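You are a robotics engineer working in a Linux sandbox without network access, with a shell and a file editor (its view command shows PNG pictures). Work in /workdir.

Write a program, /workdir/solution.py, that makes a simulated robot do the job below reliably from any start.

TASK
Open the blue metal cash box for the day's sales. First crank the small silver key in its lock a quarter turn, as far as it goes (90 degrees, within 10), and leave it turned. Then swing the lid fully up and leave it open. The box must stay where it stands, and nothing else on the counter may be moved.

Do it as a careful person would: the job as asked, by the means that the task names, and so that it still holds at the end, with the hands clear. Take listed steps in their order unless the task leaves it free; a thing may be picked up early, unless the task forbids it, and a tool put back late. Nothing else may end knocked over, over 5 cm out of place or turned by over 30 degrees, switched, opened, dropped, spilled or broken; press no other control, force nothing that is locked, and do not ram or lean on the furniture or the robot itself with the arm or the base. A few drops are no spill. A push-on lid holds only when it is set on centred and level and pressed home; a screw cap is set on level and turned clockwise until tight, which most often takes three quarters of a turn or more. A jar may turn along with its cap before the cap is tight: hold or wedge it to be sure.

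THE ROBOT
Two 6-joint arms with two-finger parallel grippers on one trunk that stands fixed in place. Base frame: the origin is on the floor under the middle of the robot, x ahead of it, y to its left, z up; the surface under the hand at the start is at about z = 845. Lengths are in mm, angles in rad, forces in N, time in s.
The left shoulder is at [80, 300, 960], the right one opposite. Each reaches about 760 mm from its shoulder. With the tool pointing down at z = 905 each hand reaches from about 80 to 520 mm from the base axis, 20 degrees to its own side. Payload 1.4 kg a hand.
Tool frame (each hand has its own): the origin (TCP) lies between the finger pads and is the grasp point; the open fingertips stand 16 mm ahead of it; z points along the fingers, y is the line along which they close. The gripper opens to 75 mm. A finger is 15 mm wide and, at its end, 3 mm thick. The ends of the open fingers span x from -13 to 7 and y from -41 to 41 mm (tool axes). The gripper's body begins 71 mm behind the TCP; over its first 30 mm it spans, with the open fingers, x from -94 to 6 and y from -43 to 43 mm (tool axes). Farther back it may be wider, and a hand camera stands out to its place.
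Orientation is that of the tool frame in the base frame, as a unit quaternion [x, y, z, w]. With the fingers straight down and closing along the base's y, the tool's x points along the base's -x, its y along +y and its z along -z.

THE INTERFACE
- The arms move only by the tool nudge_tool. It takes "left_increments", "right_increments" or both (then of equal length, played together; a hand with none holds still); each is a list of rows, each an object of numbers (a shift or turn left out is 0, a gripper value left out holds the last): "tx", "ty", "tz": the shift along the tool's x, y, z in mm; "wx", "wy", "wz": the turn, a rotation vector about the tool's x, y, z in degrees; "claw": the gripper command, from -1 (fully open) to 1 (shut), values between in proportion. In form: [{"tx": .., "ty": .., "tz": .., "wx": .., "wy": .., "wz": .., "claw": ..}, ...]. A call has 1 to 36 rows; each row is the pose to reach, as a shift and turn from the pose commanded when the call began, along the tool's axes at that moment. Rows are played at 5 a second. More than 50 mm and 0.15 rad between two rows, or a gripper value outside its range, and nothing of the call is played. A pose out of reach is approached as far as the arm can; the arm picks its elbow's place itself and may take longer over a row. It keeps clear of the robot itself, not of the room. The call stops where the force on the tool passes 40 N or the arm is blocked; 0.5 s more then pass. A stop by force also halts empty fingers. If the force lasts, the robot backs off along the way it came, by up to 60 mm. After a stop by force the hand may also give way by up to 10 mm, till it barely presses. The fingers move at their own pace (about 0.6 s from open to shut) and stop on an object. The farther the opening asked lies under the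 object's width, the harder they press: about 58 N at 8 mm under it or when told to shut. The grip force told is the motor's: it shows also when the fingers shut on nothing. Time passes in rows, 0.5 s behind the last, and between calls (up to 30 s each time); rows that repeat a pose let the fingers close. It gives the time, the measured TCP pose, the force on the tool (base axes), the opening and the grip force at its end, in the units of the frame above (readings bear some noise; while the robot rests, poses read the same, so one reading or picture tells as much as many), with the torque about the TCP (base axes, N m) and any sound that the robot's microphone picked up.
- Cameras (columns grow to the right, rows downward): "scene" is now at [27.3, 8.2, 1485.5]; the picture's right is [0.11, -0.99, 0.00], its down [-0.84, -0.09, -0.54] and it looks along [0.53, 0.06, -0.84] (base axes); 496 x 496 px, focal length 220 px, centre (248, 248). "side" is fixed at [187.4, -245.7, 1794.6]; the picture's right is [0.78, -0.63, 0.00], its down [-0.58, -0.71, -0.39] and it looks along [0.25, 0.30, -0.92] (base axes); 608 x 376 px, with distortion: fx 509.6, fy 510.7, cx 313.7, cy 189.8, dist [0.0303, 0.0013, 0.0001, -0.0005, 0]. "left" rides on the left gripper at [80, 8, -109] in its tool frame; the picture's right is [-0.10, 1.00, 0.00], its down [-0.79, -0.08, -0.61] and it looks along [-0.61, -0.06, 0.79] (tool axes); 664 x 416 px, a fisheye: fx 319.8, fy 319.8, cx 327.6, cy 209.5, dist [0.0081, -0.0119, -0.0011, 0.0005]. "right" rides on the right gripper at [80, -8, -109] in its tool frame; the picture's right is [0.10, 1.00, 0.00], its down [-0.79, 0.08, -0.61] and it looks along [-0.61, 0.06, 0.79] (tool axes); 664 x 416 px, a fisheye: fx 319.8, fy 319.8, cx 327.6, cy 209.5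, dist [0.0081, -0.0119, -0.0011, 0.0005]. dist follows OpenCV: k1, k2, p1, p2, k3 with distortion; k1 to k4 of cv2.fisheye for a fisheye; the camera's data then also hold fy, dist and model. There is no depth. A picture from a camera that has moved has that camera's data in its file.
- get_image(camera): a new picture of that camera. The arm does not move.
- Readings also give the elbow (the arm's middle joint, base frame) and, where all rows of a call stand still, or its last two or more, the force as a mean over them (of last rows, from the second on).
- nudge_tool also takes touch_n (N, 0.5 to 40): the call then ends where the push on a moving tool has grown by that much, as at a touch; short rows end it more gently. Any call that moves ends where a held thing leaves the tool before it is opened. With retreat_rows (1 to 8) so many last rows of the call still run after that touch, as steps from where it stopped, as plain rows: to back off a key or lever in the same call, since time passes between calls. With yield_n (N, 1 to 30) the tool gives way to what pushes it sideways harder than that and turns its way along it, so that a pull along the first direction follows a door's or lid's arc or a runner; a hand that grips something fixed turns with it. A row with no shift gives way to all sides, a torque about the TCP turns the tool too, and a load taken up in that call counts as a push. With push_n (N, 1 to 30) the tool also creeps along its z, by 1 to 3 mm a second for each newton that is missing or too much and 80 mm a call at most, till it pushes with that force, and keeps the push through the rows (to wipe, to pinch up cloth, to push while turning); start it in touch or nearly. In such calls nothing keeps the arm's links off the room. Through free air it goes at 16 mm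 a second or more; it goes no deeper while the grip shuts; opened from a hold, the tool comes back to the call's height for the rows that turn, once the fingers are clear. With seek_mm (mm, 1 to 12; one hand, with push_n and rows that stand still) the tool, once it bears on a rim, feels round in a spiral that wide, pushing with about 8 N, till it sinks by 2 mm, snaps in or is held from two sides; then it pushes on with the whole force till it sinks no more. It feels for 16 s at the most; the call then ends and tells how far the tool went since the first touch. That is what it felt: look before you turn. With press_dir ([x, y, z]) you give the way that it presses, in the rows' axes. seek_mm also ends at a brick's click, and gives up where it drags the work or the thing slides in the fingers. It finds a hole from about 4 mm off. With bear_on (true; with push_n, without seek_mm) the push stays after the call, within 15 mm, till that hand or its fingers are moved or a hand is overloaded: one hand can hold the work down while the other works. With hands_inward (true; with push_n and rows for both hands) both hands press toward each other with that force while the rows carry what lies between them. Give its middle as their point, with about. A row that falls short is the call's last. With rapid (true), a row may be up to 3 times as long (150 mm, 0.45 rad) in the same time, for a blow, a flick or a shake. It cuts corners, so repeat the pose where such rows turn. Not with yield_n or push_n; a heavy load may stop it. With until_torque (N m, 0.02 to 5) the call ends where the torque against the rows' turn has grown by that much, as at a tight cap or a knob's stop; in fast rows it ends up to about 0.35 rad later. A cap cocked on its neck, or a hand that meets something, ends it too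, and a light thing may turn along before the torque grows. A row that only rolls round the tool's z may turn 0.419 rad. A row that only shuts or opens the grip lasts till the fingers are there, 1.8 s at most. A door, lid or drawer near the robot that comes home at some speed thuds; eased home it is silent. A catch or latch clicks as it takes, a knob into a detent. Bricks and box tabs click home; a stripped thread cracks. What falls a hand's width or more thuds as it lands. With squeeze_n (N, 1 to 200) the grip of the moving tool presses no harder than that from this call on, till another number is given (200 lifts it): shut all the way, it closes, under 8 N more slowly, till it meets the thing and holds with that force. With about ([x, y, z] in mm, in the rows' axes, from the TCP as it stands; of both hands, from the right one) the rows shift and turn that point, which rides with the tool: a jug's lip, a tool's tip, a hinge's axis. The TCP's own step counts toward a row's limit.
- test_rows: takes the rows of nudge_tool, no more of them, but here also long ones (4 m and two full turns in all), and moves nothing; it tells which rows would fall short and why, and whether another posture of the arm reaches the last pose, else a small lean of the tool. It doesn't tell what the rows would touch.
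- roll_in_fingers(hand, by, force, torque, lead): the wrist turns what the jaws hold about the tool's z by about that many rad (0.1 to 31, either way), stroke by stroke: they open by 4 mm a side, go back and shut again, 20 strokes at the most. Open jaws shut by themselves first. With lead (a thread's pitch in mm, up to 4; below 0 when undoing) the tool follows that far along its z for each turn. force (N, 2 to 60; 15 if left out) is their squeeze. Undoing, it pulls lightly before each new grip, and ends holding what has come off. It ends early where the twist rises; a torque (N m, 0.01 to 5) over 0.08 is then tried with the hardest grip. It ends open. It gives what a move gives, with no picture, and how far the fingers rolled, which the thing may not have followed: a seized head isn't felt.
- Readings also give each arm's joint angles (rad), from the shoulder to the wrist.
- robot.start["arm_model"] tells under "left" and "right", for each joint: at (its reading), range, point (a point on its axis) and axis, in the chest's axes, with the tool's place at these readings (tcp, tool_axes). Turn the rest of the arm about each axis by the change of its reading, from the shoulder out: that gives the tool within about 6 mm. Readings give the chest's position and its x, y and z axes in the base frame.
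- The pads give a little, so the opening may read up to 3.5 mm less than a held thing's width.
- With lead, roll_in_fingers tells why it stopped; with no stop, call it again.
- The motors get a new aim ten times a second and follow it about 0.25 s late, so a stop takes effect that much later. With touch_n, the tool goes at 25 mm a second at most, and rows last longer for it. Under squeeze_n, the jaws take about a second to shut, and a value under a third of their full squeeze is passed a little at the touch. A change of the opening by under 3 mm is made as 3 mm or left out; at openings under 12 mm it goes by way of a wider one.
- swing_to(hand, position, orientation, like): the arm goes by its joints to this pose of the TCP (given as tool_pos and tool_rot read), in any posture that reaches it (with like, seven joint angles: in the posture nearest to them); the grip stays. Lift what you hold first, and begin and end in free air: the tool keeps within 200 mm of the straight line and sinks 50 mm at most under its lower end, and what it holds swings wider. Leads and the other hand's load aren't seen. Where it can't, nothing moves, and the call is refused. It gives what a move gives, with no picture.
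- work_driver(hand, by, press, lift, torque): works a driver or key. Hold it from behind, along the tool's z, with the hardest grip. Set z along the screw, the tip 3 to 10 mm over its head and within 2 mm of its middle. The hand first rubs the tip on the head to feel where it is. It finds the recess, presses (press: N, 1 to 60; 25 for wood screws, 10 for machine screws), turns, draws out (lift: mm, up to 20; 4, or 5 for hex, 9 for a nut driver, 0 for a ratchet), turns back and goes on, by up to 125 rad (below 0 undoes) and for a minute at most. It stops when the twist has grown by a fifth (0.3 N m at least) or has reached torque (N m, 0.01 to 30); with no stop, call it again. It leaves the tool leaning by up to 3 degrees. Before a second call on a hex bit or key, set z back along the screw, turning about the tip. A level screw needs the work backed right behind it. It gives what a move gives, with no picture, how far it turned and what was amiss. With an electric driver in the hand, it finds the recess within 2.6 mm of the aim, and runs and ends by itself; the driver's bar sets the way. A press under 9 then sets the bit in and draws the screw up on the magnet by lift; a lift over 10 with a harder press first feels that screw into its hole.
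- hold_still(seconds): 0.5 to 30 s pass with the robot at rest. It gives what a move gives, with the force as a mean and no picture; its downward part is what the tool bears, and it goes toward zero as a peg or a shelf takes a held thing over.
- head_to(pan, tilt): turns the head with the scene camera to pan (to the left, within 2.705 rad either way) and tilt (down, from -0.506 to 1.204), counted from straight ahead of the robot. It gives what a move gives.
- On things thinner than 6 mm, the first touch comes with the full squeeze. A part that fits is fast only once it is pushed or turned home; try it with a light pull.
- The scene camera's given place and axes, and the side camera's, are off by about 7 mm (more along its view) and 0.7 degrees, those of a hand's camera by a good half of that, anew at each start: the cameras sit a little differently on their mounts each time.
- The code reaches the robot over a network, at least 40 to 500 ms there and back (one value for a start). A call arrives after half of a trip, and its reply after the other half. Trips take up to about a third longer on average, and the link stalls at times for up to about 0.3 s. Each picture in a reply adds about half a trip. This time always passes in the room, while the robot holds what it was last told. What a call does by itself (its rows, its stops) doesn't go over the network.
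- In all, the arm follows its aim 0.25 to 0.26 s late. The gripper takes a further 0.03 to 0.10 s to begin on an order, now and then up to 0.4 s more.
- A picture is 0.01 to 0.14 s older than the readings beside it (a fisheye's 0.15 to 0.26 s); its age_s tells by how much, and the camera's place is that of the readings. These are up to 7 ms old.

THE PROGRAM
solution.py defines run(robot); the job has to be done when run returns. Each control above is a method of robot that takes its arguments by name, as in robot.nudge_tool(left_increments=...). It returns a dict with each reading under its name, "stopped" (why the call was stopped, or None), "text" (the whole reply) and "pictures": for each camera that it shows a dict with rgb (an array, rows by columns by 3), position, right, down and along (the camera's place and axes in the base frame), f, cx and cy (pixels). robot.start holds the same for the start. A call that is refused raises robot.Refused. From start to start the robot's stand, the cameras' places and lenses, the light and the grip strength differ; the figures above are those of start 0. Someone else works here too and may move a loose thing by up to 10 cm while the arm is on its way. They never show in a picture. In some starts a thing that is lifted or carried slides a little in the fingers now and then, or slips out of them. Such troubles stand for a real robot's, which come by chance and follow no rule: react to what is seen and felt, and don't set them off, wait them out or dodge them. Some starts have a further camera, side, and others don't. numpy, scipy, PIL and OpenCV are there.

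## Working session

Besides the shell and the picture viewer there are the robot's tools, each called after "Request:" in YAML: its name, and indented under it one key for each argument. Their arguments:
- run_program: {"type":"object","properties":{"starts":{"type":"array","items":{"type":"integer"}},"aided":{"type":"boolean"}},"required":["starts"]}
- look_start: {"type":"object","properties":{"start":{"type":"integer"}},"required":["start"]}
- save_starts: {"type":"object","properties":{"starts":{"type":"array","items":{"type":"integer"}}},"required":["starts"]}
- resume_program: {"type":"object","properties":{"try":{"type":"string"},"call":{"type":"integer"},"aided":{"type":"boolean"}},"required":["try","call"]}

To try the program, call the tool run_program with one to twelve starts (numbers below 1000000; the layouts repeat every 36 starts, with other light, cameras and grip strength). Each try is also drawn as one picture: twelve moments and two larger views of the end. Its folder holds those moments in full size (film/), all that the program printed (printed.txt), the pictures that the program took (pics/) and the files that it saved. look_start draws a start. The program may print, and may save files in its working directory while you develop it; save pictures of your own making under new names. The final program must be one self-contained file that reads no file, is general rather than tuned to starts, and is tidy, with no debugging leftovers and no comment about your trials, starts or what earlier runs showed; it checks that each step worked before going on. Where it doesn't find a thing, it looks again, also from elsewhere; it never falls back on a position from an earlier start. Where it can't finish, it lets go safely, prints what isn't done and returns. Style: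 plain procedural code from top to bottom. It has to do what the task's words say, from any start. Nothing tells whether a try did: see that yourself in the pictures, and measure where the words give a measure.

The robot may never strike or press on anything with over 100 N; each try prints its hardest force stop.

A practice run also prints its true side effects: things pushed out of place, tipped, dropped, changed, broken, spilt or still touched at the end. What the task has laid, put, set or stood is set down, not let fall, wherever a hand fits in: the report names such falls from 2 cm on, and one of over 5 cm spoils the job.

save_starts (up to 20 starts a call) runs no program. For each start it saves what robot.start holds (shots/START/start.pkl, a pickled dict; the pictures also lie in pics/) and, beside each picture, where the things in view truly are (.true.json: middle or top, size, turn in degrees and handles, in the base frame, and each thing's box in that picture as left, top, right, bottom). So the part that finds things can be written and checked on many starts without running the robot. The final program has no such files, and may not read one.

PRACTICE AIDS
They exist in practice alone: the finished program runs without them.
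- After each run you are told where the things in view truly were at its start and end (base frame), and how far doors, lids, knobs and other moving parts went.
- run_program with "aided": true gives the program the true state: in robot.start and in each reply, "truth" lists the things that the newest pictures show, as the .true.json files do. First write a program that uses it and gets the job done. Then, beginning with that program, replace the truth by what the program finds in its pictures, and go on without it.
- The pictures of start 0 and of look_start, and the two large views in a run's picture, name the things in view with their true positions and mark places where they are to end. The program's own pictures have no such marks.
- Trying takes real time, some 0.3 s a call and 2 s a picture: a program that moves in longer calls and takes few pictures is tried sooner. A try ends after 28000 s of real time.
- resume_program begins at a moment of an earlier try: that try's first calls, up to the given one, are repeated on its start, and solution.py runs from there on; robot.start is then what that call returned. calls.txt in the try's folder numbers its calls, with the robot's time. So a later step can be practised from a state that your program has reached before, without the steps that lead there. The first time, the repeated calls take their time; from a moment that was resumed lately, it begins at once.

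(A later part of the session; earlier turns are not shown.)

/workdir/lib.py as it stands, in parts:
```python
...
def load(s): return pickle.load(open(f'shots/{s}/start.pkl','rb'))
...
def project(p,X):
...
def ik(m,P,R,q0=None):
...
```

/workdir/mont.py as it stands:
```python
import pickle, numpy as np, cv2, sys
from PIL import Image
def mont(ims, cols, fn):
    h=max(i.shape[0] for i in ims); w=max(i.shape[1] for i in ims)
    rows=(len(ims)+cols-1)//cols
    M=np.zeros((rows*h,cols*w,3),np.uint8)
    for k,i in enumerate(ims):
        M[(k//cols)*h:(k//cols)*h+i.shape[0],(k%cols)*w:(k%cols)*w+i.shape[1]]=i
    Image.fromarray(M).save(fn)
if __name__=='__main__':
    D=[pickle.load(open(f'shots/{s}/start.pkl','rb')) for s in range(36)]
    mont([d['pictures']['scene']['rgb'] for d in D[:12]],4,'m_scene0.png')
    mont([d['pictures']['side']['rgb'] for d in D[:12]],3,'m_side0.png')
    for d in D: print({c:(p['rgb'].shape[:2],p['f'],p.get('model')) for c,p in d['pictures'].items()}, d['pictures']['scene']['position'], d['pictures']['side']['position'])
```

View /workdir/z.png

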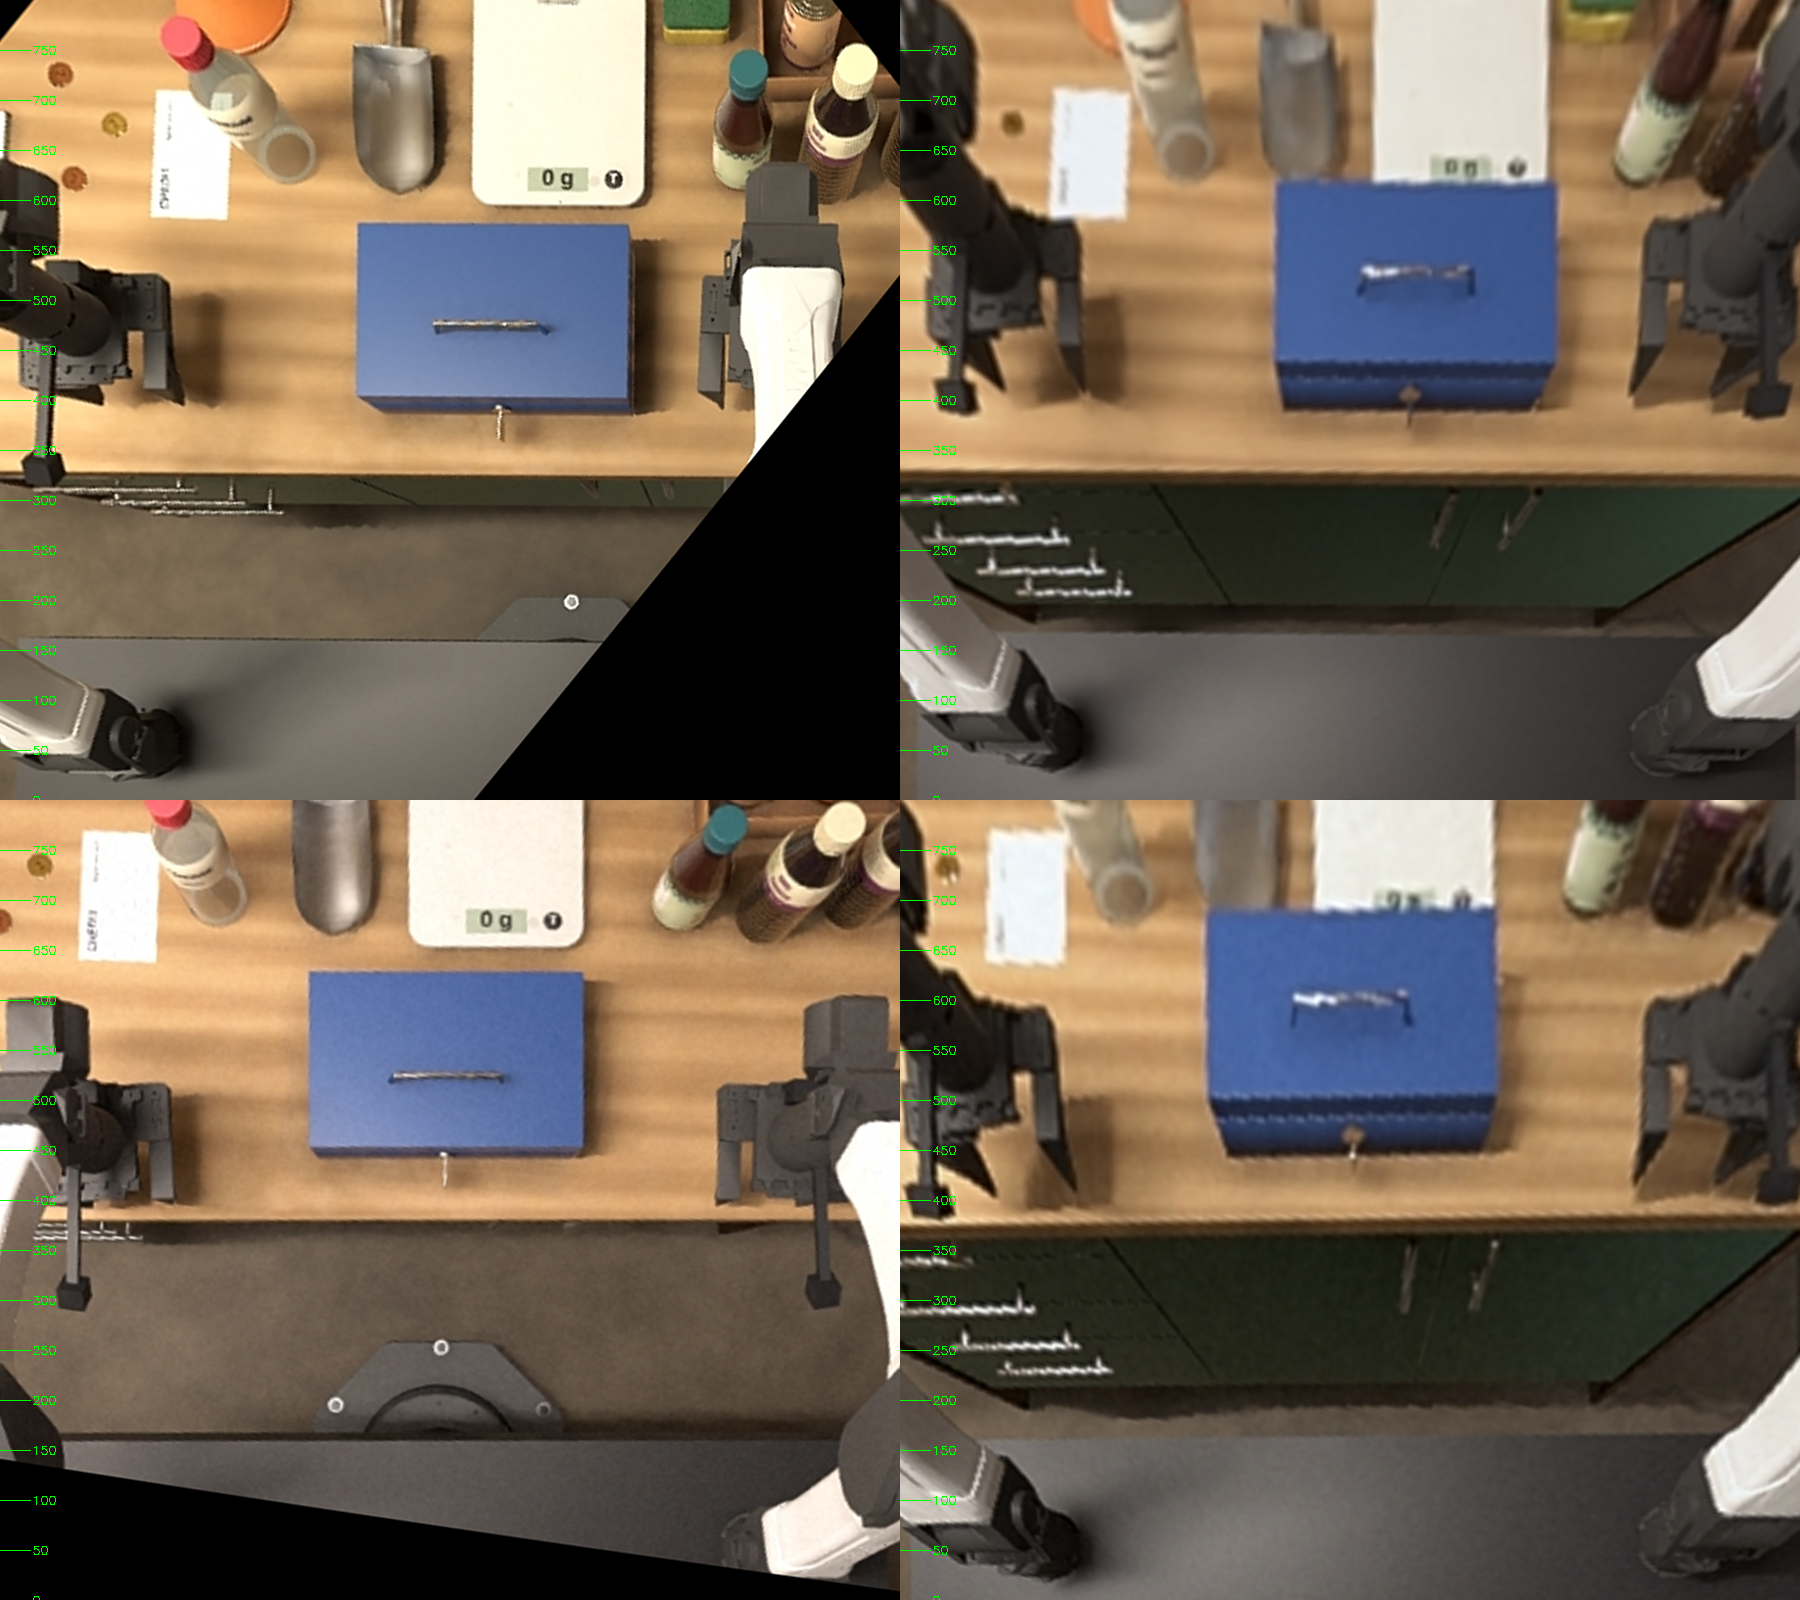

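```bash
cd /workdir; cat > t.py <<'E'
from lib import *
np.set_printoptions(precision=2,suppress=True,linewidth=160)
d=load(0); M=d['arm_model']
def Rx(a): return Rot.from_euler('x',a,degrees=True).as_matrix()
def Ry(a): return Rot.from_euler('y',a,degrees=True).as_matrix()
def Rz(a): return Rot.from_euler('z',a,degrees=True).as_matrix()
for h in ['right','left']:
  for P in [(365,-50,880),(365,0,880),(415,0,880),(315,-50,880)]:
    for al in [0,10,20,30]:
        R0=Ry(90+al)
        out=[]
        for t in [0,45,100]:
            q,e=ik(M[h],np.array(P),Rx(t)@R0); 
            out.append(f'{np.degrees(q[[0,1,3,4,5,6]]).round().astype(int)} e={e:.0f}')
        print(h,P,al,*out)
E
python3 t.py
```

```text
right (365, -50, 880) 0 [ 61  33 149 -88 151   3] e=7 [ 58  31 155 -88 148  51] e=15 [ 58  37 155 -88 150 112] e=28
right (365, -50, 880) 10 [ 59  21 148 -60 148  16] e=0 [ 53  28 159 -86 136  53] e=0 [ 53  33 158 -88 135 108] e=43
right (365, -50, 880) 20 [ 57  13 142 -32 142  28] e=0 [ 48  17 159 -70 122  56] e=0 [ 45  29 161 -88 117 103] e=54
right (365, -50, 880) 30 [ 54  10 135 -11 134  34] e=0 [ 42  10 158 -56 108  56] e=0 [ 35  27 161 -88  96  98] e=61
right (365, 0, 880) 0 [ 65  39 139 -87 155   0] e=0 [ 63  37 145 -88 153  48] e=7 [ 62  43 145 -88 153 109] e=17
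right (365, 0, 880) 10 [ 64  26 137 -51 152  19] e=0 [ 59  30 149 -77 141  54] e=0 [ 59  39 149 -88 141 107] e=32
right (365, 0, 880) 20 [ 61  20 131 -24 146  32] e=0 [ 55  21 150 -63 129  58] e=0 [ 53  36 152 -88 125 104] e=44
right (365, 0, 880) 30 [ 59  18 123  -4 138  39] e=0 [ 49  15 149 -51 115  59] e=0 [ 45  34 153 -88 106 100] e=53
right (415, 0, 880) 0 [ 58  41 133 -83 148   0] e=0 [ 55  41 139 -88 145  46] e=3 [ 54  46 139 -88 145 105] e=14
right (415, 0, 880) 10 [ 56  30 131 -54 145  15] e=0 [ 51  33 142 -75 134  52] e=0 [ 50  43 142 -88 131 104] e=27
right (415, 0, 880) 20 [ 55  25 125 -28 140  26] e=0 [ 47  26 142 -62 122  56] e=0 [ 44  41 144 -88 115 101] e=37
right (415, 0, 880) 30 [ 52  23 117  -7 133  33] e=0 [ 43  21 141 -50 109  57] e=0 [ 38  40 144 -88  98  99] e=43
right (315, -50, 880) 0 [ 70  30 154 -88 161   6] e=8 [ 68  29 160 -88 159  55] e=15 [ 69  37 160 -88 161 118] e=25
right (315, -50, 880) 10 [ 68  17 152 -53 156  24] e=0 [ 64  25 165 -87 146  56] e=0 [ 65  31 164 -88 149 114] e=43
right (315, -50, 880) 20 [ 66   8 146 -23 149  37] e=0 [ 58  13 166 -70 132  60] e=0 [ 58  25 168 -88 131 107] e=58
right (315, -50, 880) 30 [ 62   5 139  -3 140  43] e=0 [ 51   4 165 -55 117  60] e=0 [ 46  20 170 -88 107 100] e=68
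left (365, -50, 880) 0 [ 68  43 127 -80 158   0] e=0 [ 70  48 119 -77 160 -45] e=0 [  71   57  113  -80  161 -100] e=0
left (365, -50, 880) 10 [ 67  32 124 -42 155  22] e=0 [ 70  42 111 -34 165 -18] e=0 [  71   64  102  -86  170 -110] e=0
left (365, -50, 880) 20 [ 65  28 118 -15 148  36] e=0 [ 69  44  91  19 164  17] e=0 [  70   68   93  -88  178 -117] e=11
left (365, -50, 880) 30 [ 62  26 110   4 140  44] e=0 [ 67  53  69  56 159  39] e=0 [ 68  77  44  88 178  20] e=36
left (365, 0, 880) 0 [ 65  39 139 -87 155   0] e=0 [ 67  44 131 -85 157 -45] e=0 [ 68  53 126 -88 158 -99] e=1
left (365, 0, 880) 10 [ 64  26 137 -51 152  19] e=0 [ 67  36 124 -46 163 -22] e=0 [  68   57  117  -88  168 -104] e=3
left (365, 0, 880) 20 [ 61  20 131 -24 146  32] e=0 [ 66  35 109   2 163   9] e=0 [  68   61  108  -88  177 -108] e=10
left (365, 0, 880) 30 [ 59  18 123  -4 138  39] e=0 [ 65  41  91  40 159  32] e=0 [ 66  70  62  88 178  31] e=29
left (415, 0, 880) 0 [ 58  41 133 -83 148   0] e=0 [ 60  46 125 -81 150 -45] e=0 [  61   55  120  -85  151 -100] e=0
left (415, 0, 880) 10 [ 56  31 131 -54 145  15] e=0 [ 60  40 119 -51 157 -29] e=0 [  62   60  111  -86  162 -105] e=0
left (415, 0, 880) 20 [ 55  25 125 -28 140  26] e=0 [ 60  38 107 -13 159  -6] e=0 [  62   65  101  -88  171 -112] e=5
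left (415, 0, 880) 30 [ 52  23 117  -7 133  33] e=0 [ 59  43  89  26 158  17] e=0 [  61   68   93  -88  178 -116] e=18
left (315, -50, 880) 0 [ 76  41 131 -82 166   0] e=0 [ 77  47 122 -79 167 -45] e=0 [  77   56  117  -83  167 -100] e=0
left (315, -50, 880) 10 [ 74  29 127 -33 161  32] e=0 [ 76  39 111 -13 170   1] e=0 [  77   61  107  -88  176 -109] e=4
left (315, -50, 880) 20 [ 72  25 120  -5 153  46] e=0 [ 75  46  87  45 166  40] e=0 [ 75  71  60  88 178  29] e=23
left (315, -50, 880) 30 [ 69  23 114  11 144  53] e=0 [ 73  54  68  72 159  55] e=0 [ 74  71  58  88 176  28] e=51
```

```bash
cd /workdir; cat > head.py <<'E'
import numpy as np, cv2, pickle
from scipy.spatial.transform import Rotation as Rot
np.set_printoptions(precision=1,suppress=True,linewidth=160)
def Rx(a): return Rot.from_euler('x',a,degrees=True).as_matrix()
def Ry(a): return Rot.from_euler('y',a,degrees=True).as_matrix()
def Rz(a): return Rot.from_euler('z',a,degrees=True).as_matrix()
S={}
LOG=[]
def pose(h,r=None):
    r=r or S['r']
    return np.array(r[h+'_tool_pos'],float), Rot.from_quat(r[h+'_tool_rot']).as_matrix()
def init(robot):
    S['robot']=robot; S['r']=robot.start
    for h in ['left','right']: S[h]=pose(h)
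def note(tag,r,h):
    S['r']=r
    LOG.append((tag,r,{k:S[k] for k in ['left','right']}))
    P,R=pose(h); Pc,Rc=S[h]
    print(tag,'t',r['clock'],'P',P,'cmd-P',Pc-P,'dR',np.degrees(Rot.from_matrix(Rc@R.T).as_rotvec()),'F',r[h+'_ft_force'],'T',r[h+'_wrist_torque'],'open',r[h+'_opening'],r[h+'_grasp_force'],'q',np.degrees(r[h+'_joint angles']).round(),r['stopped'],list(r.get('pictures',{})))
def rows_for(h,path,claw=None):
    P0,R0=S[h]; rows=[]
    for P,R in path:
        t=R0.T@(P-P0); w=np.degrees(Rot.from_matrix(R0.T@R).as_rotvec())
        row=dict(zip(['tx','ty','tz','wx','wy','wz'],map(float,np.r_[t,w])))
        if claw is not None: row['claw']=claw
        rows.append(row)
    return rows
def interp(a,b,step=30,astep=7,nmin=1):
    w=Rot.from_matrix(b[1]@a[1].T).as_rotvec()
    n=int(max(nmin,np.ceil(np.linalg.norm(b[0]-a[0])/step),np.ceil(np.degrees(np.linalg.norm(w))/astep)))
    return [(a[0]+(b[0]-a[0])*k/n,Rot.from_rotvec(w*k/n).as_matrix()@a[1]) for k in range(1,n+1)]
def play(tag,h,path,claw=None,**kw):
    r=S['robot'].nudge_tool(**{h+'_increments':rows_for(h,path,claw)},**kw)
    S[h]=path[-1]
    note(tag,r,h); return r
def go(tag,h,*targets,claw=None,step=30,astep=7,hold=0,**kw):
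    path=[]; a=S[h]
    for P,R in targets:
        b=(np.array(P,float),R); path+=interp(a,b,step,astep); a=b
    return play(tag,h,path+[path[-1]]*hold,claw,**kw)
def snap(tag,c):
    r=S['robot'].get_image(camera=c); LOG.append((tag,r,{k:S[k] for k in ['left','right']})); return r['pictures'][c]
def save():
    pickle.dump(LOG,open('log.pkl','wb'))
E
cat > body.py <<'E'
def run(robot):
    init(robot)
    h='left'
    P,R=S[h]
    r=go('up',h,(P+[0,0,80],R))
    print(r['text'])
    go('view',h,((330,100,1000),Ry(150)),((330,-50,1000),Ry(150)),hold=2)
    snap('view',h)
    go('view2',h,((330,-50,940),Ry(120)),hold=2)
    snap('view2',h)
    print(robot.test_rows(left_increments=rows_for(h,interp(S[h],(np.array([320,-50,885.]),Ry(100)))))['text'])
    go('pre',h,((320,-50,885),Ry(100)),hold=2)
    snap('pre',h); snap('pre','scene'); snap('pre','side')
    go('shut',h,S[h],claw=1,hold=2)
    snap('shut',h); snap('shut','side')
    P,R=S[h]
    play('roll',h,[(P,Rx(a)@R) for a in np.arange(7.5,46,7.5)])
    snap('roll',h)
    play('roll',h,[(P,Rx(a)@R) for a in np.arange(52.5,91,7.5)])
    snap('roll',h); snap('roll','scene'); snap('roll','side')
    save()
E
cat head.py body.py > solution.py
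```

```text
(no output)
```

Request:
run_program:
  starts: [0]
  aided: true

```text
start 0: the program ran to its end; ended at 15 s after 19 calls; force stops 0; side effects: none; picture: runs/003_start0/film.png
truly, at the start (base frame, mm): cash box key middle [381.0, -50.0, 885.0], turned to -0.0 degrees (shut 0.0, open 90.0); cash box lid middle [468.0, -50.0, 920.0], turned to -0.0 degrees (shut 0.0, open 100.0); soy sauce bottle middle [630.0, -365.0, 942.0], turned -160.0 degrees; fish sauce bottle middle [640.0, -280.0, 930.0], turned -50.0 degrees; coin middle [625.0, 390.0, 846.0], turned -90.0 degrees; credit slip middle [650.0, 272.0, 846.0], its own corners [[585.0, 236.0, 845.0], [712.0, 232.0, 845.0], [715.0, 308.0, 845.0], [588.0, 312.0, 845.0]], 100% lying open; cash box middle [468.0, -50.0, 873.0], turned -90.0 degrees; kitchen scale tare button middle [619.0, -155.0, 864.0], slid to -0.0 (shut 0.0, open 2.0); fish sauce cap middle [640.0, -280.0, 1011.0], turned -50.0 degrees; soy sauce cap middle [630.0, -365.0, 1033.0], turned -160.0 degrees; empty refill bottle middle [650.0, 175.0, 942.0], turned -90.0 degrees; coin middle [680.0, 350.0, 846.0], turned -40.0 degrees; soy sauce bottle middle [645.0, -450.0, 942.0], turned 70.0 degrees; top counter drawer middle [589.0, 488.0, 731.0], slid to 0.0 (shut 0.0, open 475.0); refill bottle cap middle [650.0, 175.0, 1033.0], turned -90.0 degrees; soy sauce cap middle [645.0, -450.0, 1033.0], turned 70.0 degrees
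truly, at the end (base frame, mm): cash box key middle [381.0, -50.0, 885.0], turned to -0.0 degrees (shut 0.0, open 90.0); cash box lid middle [468.0, -50.0, 920.0], turned to -0.0 degrees (shut 0.0, open 100.0); cash box middle [468.0, -50.0, 873.0], turned -90.0 degrees; soy sauce bottle middle [630.0, -365.0, 942.0], turned -160.0 degrees; fish sauce bottle middle [640.0, -280.0, 930.0], turned -50.0 degrees; kitchen scale tare button middle [619.0, -155.0, 864.0], slid to -0.0 (shut 0.0, open 2.0); fish sauce cap middle [640.0, -280.0, 1011.0], turned -50.0 degrees; soy sauce cap middle [630.0, -365.0, 1033.0], turned -160.0 degrees; soy sauce bottle middle [645.0, -450.0, 942.0], turned 70.0 degrees; soy sauce cap middle [645.0, -450.0, 1033.0], turned 70.0 degrees; soy sauce bottle middle [635.0, -530.0, 942.0], turned 25.0 degrees; soy sauce cap middle [635.0, -530.0, 1033.0], turned 25.0 degrees; tuna can middle [760.0, -345.0, 893.0], turned -165.0 degrees; kitchen scale middle [705.0, -100.0, 854.0], turned -90.0 degrees; spicy tuna can middle [763.0, -430.0, 893.0], turned -30.0 degrees; empty refill bottle middle [650.0, 175.0, 942.0], turned -90.0 degrees
truly, parts that move: cash box key turns from 0 (shut) to 90 (open) degrees: -0 at the start, -0 to -0 on the way, -0 at the end; cash box lid turns from 0 (shut) to 100 (open) degrees: -0 at the start, -0 to -0 on the way, -0 at the end; kitchen scale tare button slides from 0 (shut) to 2 (open) mm: -0 at the start, -0 to -0 on the way, -0 at the end; top counter drawer slides from 0 (shut) to 475 (open) mm: 0 at the start, 0 to 0 on the way, 0 at the end
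up t 1.2 P [396.9 302.8 959.9] cmd-P [ 0.6 -0.2  5.6] dR [ 0.  -0.9 -0. ] F [3.6, -0.3, -0.5] T [0.04, -0.07, 0.01] open 75.0 0.1 q [-0. 25.  0. 79. 77. 90. -0.] None []
clock: 1.2
left_tool_pos: [396.9, 302.8, 959.9]
left_tool_rot: [-0.001, 1.0, 0.003, -0.006]
left_ft_force: [3.6, -0.3, -0.5]
left_wrist_torque: [0.04, -0.07, 0.01]
left_opening: 75.0
left_grasp_force: 0.1
left_joint angles: [-0.005, 0.436, 0.0, 1.374, 1.344, 1.578, -0.003]
left_elbow: [192.1, 300.9, 1199.0]
right_tool_pos: [397.2, -303.0, 884.3]
right_tool_rot: [0.001, 1.0, -0.003, 0.0]
right_ft_force: [-0.4, -0.4, -0.8]
right_wrist_torque: [-0.02, 0.03, 0.01]
right_opening: 75.0
right_grasp_force: 0.2
right_joint angles: [-0.005, 0.468, 0.0, 1.628, 1.045, 1.576, -0.005]
right_elbow: [199.0, -300.9, 1195.9]
left joints allow a turn about the tool's z of: [2.094, -2.094]
chest position: [-0.0, -0.0, 960.0]
chest axes: [[1.0, 0.0, 0.0], [0.0, 1.0, 0.0], [0.0, 0.0, 1.0]]
head pan, tilt: [0.112, 1.005]
view t 4.7 P [ 328.7  -48.6 1002.3] cmd-P [ 1.3 -1.4 -2.3] dR [ 0.7 -0.2  0.2] F [-2.0, 5.0, -3.4] T [-0.08, -0.01, -0.04] open 75.0 0.0 q [ 57.  28.   0.  66.  69. 114.  53.] None []
view2 t 6.8 P [329.5 -50.1 934.9] cmd-P [0.5 0.1 5.1] dR [-0.1 -0.7 -0.1] F [1.5, -3.6, -0.6] T [-0.06, 0.05, -0.03] open 75.0 0.1 q [ 67.  19.   0. 106.  22. 142.  50.] None []
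every row is in reach
pre t 8.4 P [320.5 -51.7 889.1] cmd-P [-0.5  1.7 -4.1] dR [ 0.7 -0.4  0.3] F [-0.1, -0.8, 2.1] T [0.0, 0.03, -0.04] open 75.0 0.1 q [ 73.  27.   0. 127. -32. 160.  31.] None []
shut t 10.5 P [319.8 -50.4 887.8] cmd-P [ 0.2  0.4 -2.8] dR [ 0.2 -0.2 -0. ] F [-0.4, 2.7, 0.9] T [-0.01, -0.02, -0.04] open 0.0 40.3 q [ 73.  28.   0. 127. -32. 161.  31.] None []
roll t 12.4 P [320.7 -49.  887.4] cmd-P [-0.7 -1.  -2.4] dR [ 0.5 -0.2  0.1] F [0.0, 2.3, 1.2] T [0.03, 0.01, -0.02] open 0.0 40.8 q [ 75.  38.   0. 111. -15. 169.  -2.] None []
roll t 14.4 P [320.6 -49.6 897.6] cmd-P [ -0.6  -0.4 -12.6] dR [ 5.5  0.1 -0.1] F [-3.3, 8.7, 9.5] T [0.01, 0.05, 0.03] open 0.0 40.2 q [ 76.  50.   0. 110. -59. 176. -73.] None []
```

```bash
cd /workdir; ls -R runs/003_start0 | head -60; cat runs/003_start0/calls.txt; cat > show.py <<'E'
import sys
from lib import *
L=pickle.load(open(sys.argv[1]+'/log.pkl','rb'))
ims=[]
for tag,r,c in L:
    for n,p in r.get('pictures',{}).items():
        im=p['rgb'].copy(); cv2.putText(im,tag+' '+n,(5,15),0,0.5,(0,255,0)); ims.append(im)
mont(ims,3,'z.png')
E
python3 show.py runs/003_start0
```

```text
runs/003_start0:
calls.txt
film
film.png
log.pkl
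pics
printed.txt
solution.py

runs/003_start0/film:
00_0s.png
01_0s.png
02_7s.png
03_7s.png
04_9s.png
05_9s.png
06_14s.png
07_14s.png
08_15s.png
09_15s.png
10_15s.png
11_15s.png

runs/003_start0/pics:
000_left.json
000_left.png
000_right.json
000_right.png
000_scene.json
000_scene.png
000_side.json
000_side.png
003_left.json
003_left.png
006_left.json
006_left.png
009_left.json
009_left.png
010_scene.json
010_scene.png
011_side.json
011_side.png
013_left.json
013_left.png
014_side.json
014_side.png
016_left.json
016_left.png
019_left.json
019_left.png
020_scene.json
020_scene.png
021_side.json
021_side.png
1 1.2 s nudge_tool
2 4.7 s nudge_tool
3 4.8 s get_image
4 6.8 s nudge_tool
5 6.8 s get_image
6 6.9 s test_rows
7 8.4 s nudge_tool
8 8.5 s get_image
9 8.7 s get_image
10 8.7 s get_image
11 10.5 s nudge_tool
12 10.6 s get_image
13 10.7 s get_image
14 12.4 s nudge_tool
15 12.5 s get_image
16 14.4 s nudge_tool
17 14.4 s get_image
18 14.5 s get_image
19 14.6 s get_image
```

View /workdir/z.png

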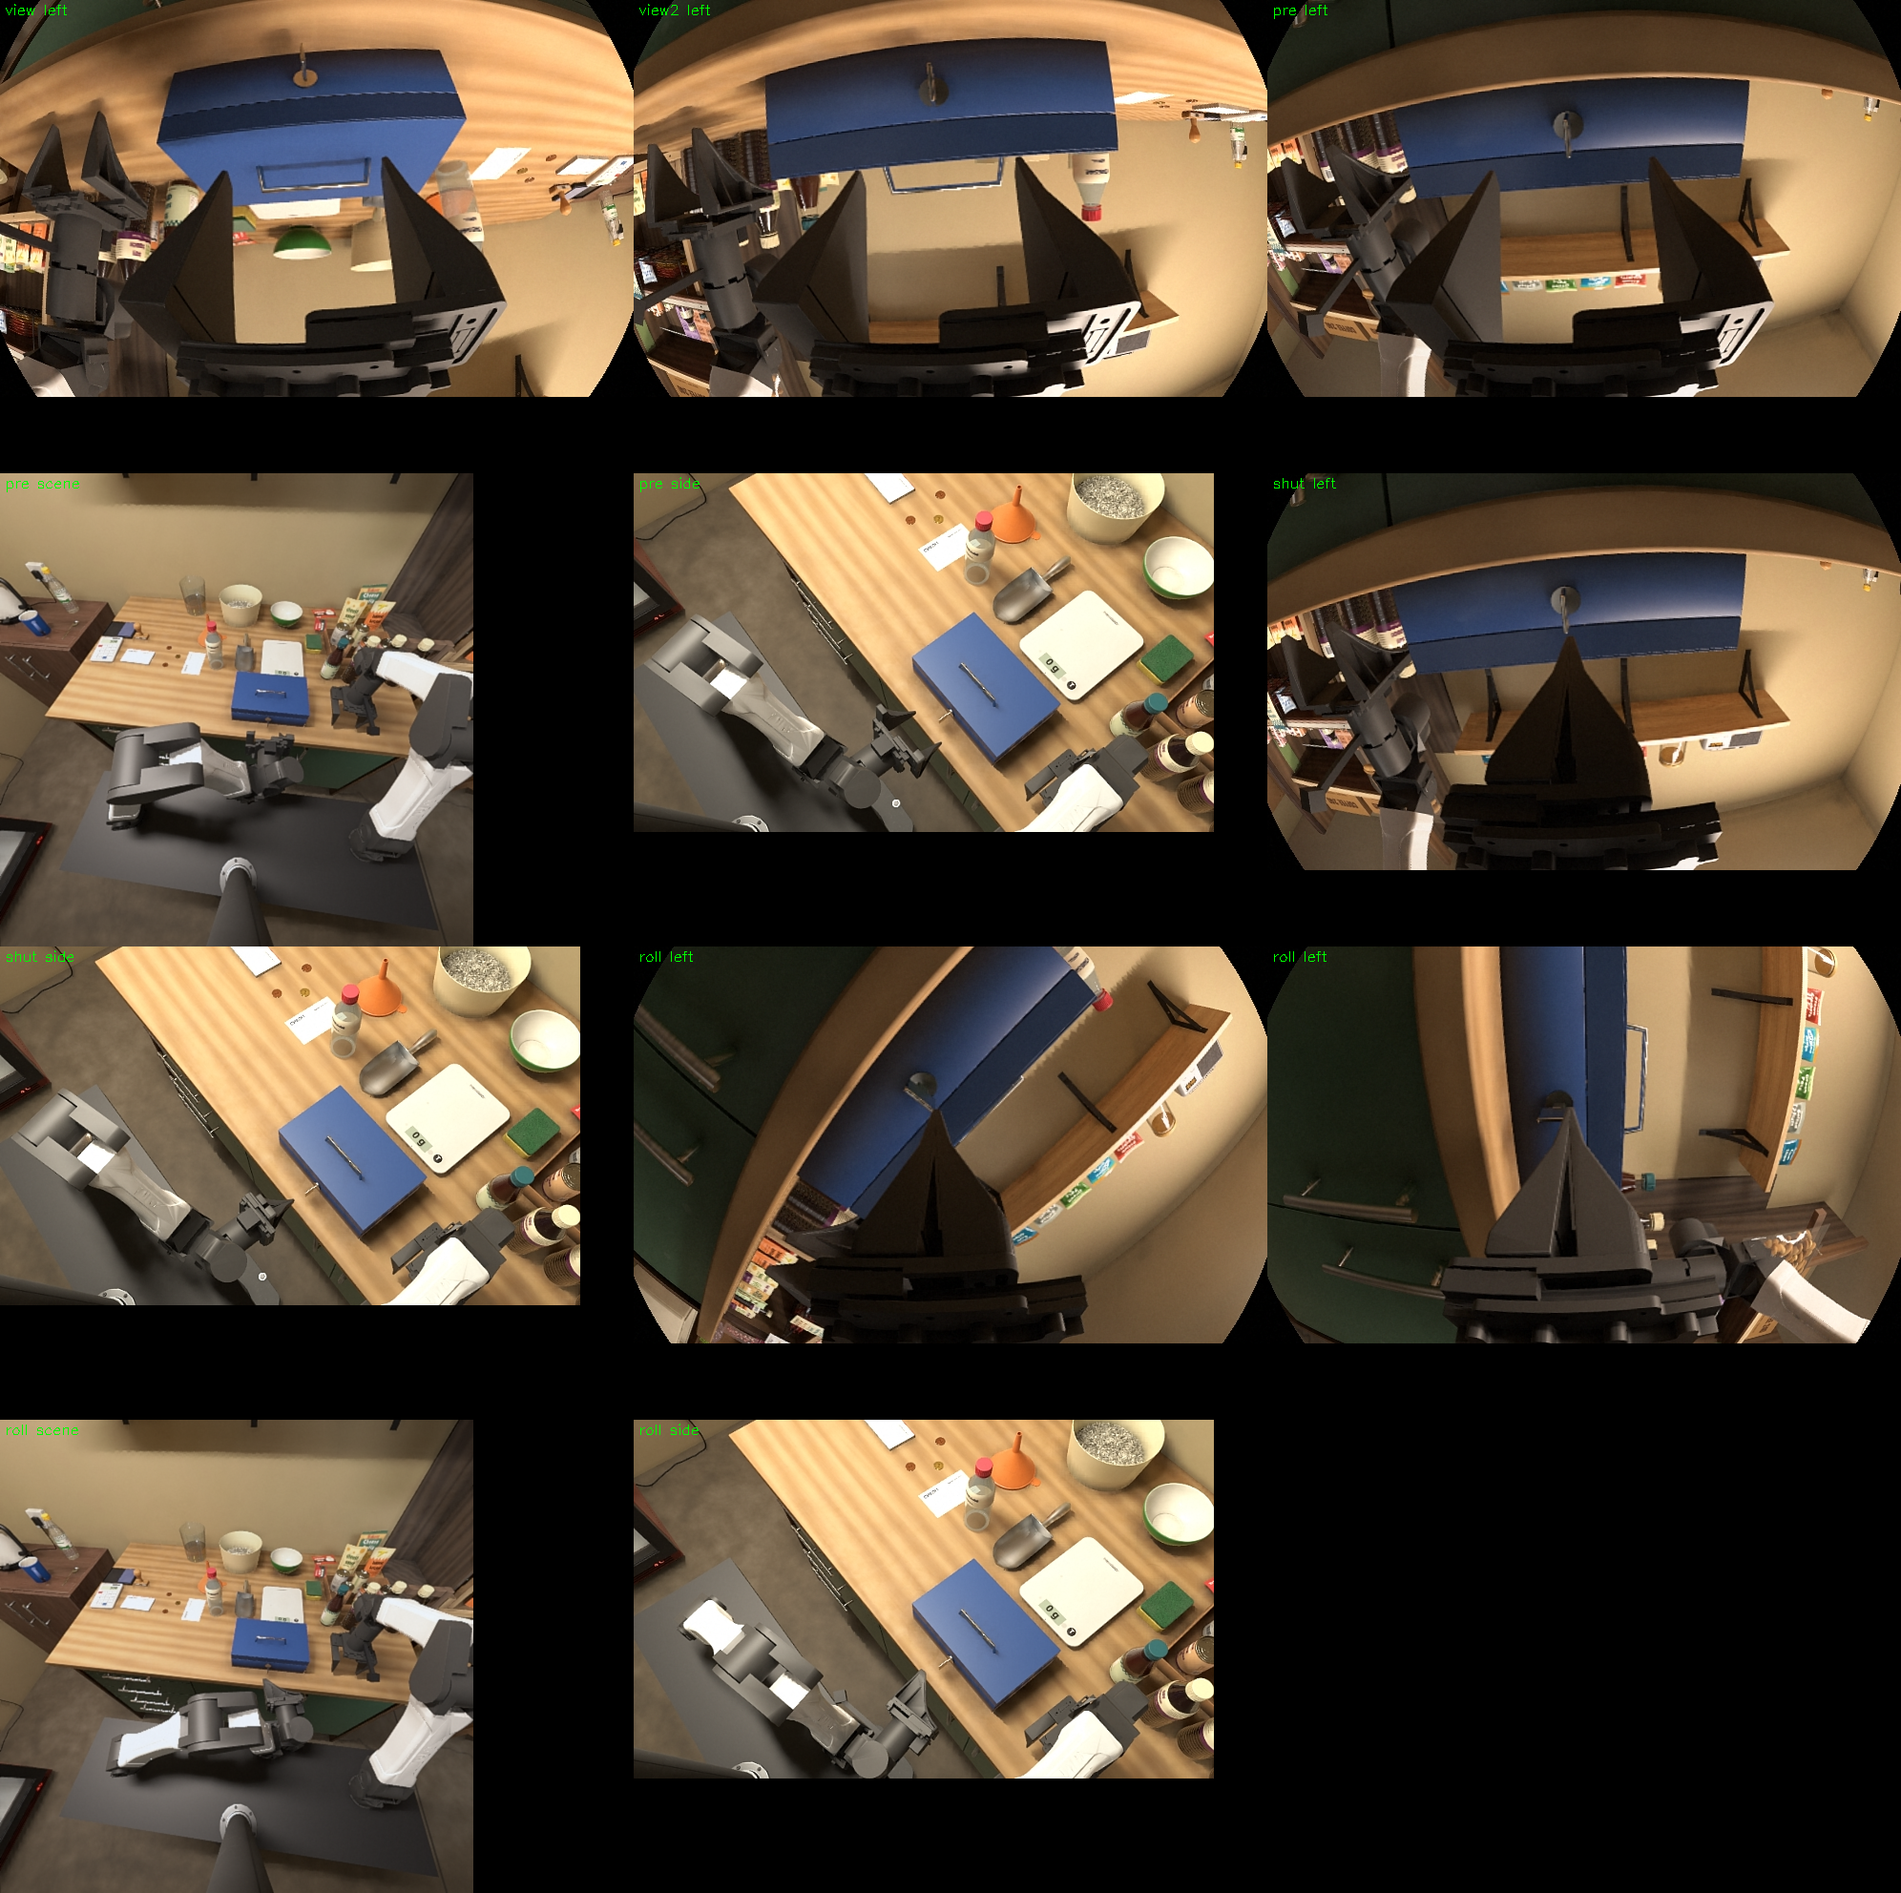

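```bash
cd /workdir; cat > t.py <<'E'
from lib import *
L=pickle.load(open('runs/003_start0/log.pkl','rb'))
ims=[]
for tag,r,c in L:
    p=r.get('pictures',{}).get('left')
    if p:
        u,v=project(p,[375,-50,880])[0].astype(int)
        im=p['rgb'][max(0,v-50):v+50,u-50:u+50]
        im=(255*(im/255.)**0.6).astype(np.uint8)
        ims.append(cv2.resize(im,None,fx=6,fy=6,interpolation=cv2.INTER_CUBIC))
mont(ims,3,'z.png')
E
python3 t.py
```

```text
(no output)
```

View /workdir/z.png

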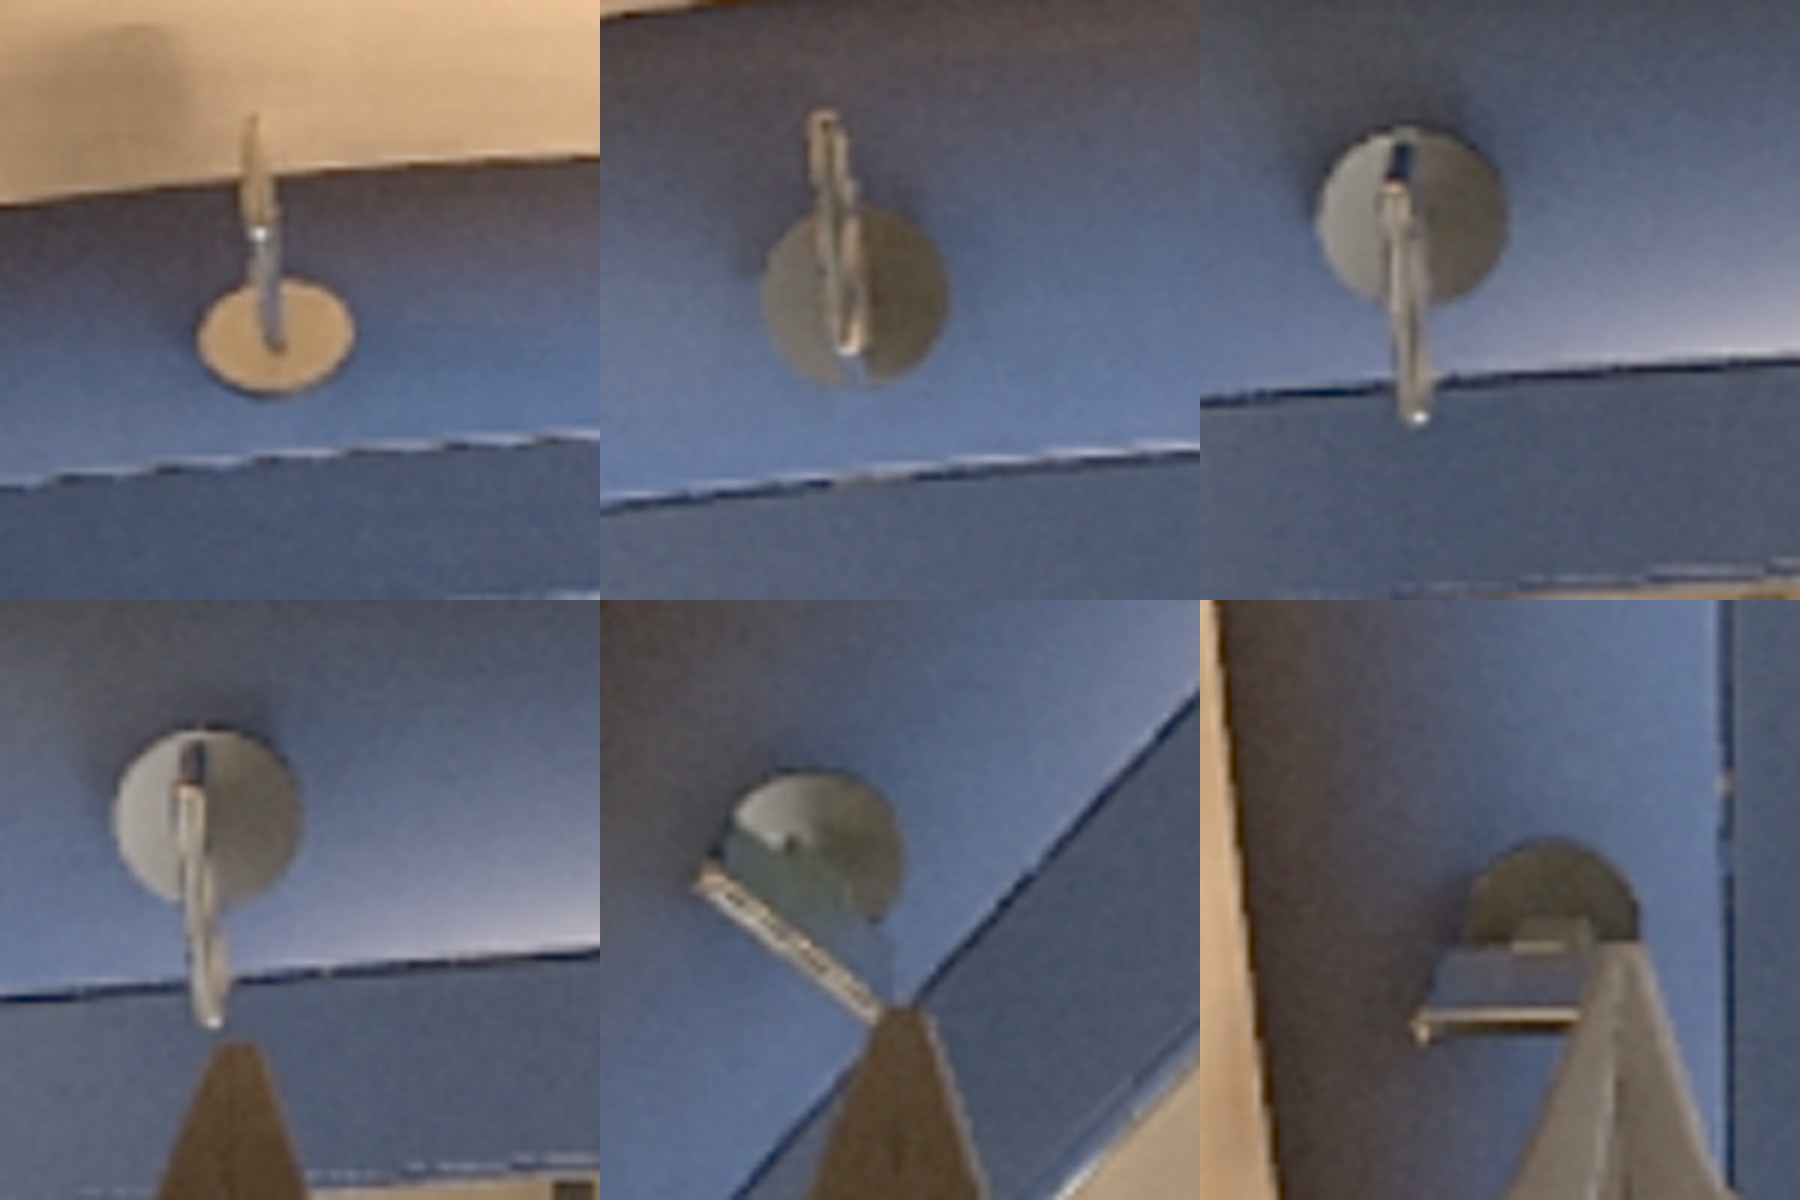

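```bash
cd /workdir; cat > t.py <<'E'
from lib import *
L=pickle.load(open('runs/003_start0/log.pkl','rb'))
ps=[r['pictures']['left'] for tag,r,c in L if 'left' in r.get('pictures',{})]
ims=[]
for p in [ps[0],ps[1],ps[2],ps[5]]:
    f=cv2.GaussianBlur(p['rgb'].astype(np.float32),(0,0),0.8)+6
    b=np.log(f[...,2]/f[...,0])
    ims.append(cv2.resize(p['rgb'],None,fx=1.45,fy=1.45)); ims.append(cv2.resize(cv2.applyColorMap(np.clip(128+b*110,0,255).astype(np.uint8),cv2.COLORMAP_JET),None,fx=1.45,fy=1.45))
mont(ims[:6],2,'z.png')
E
python3 t.py
```

```text
(no output)
```

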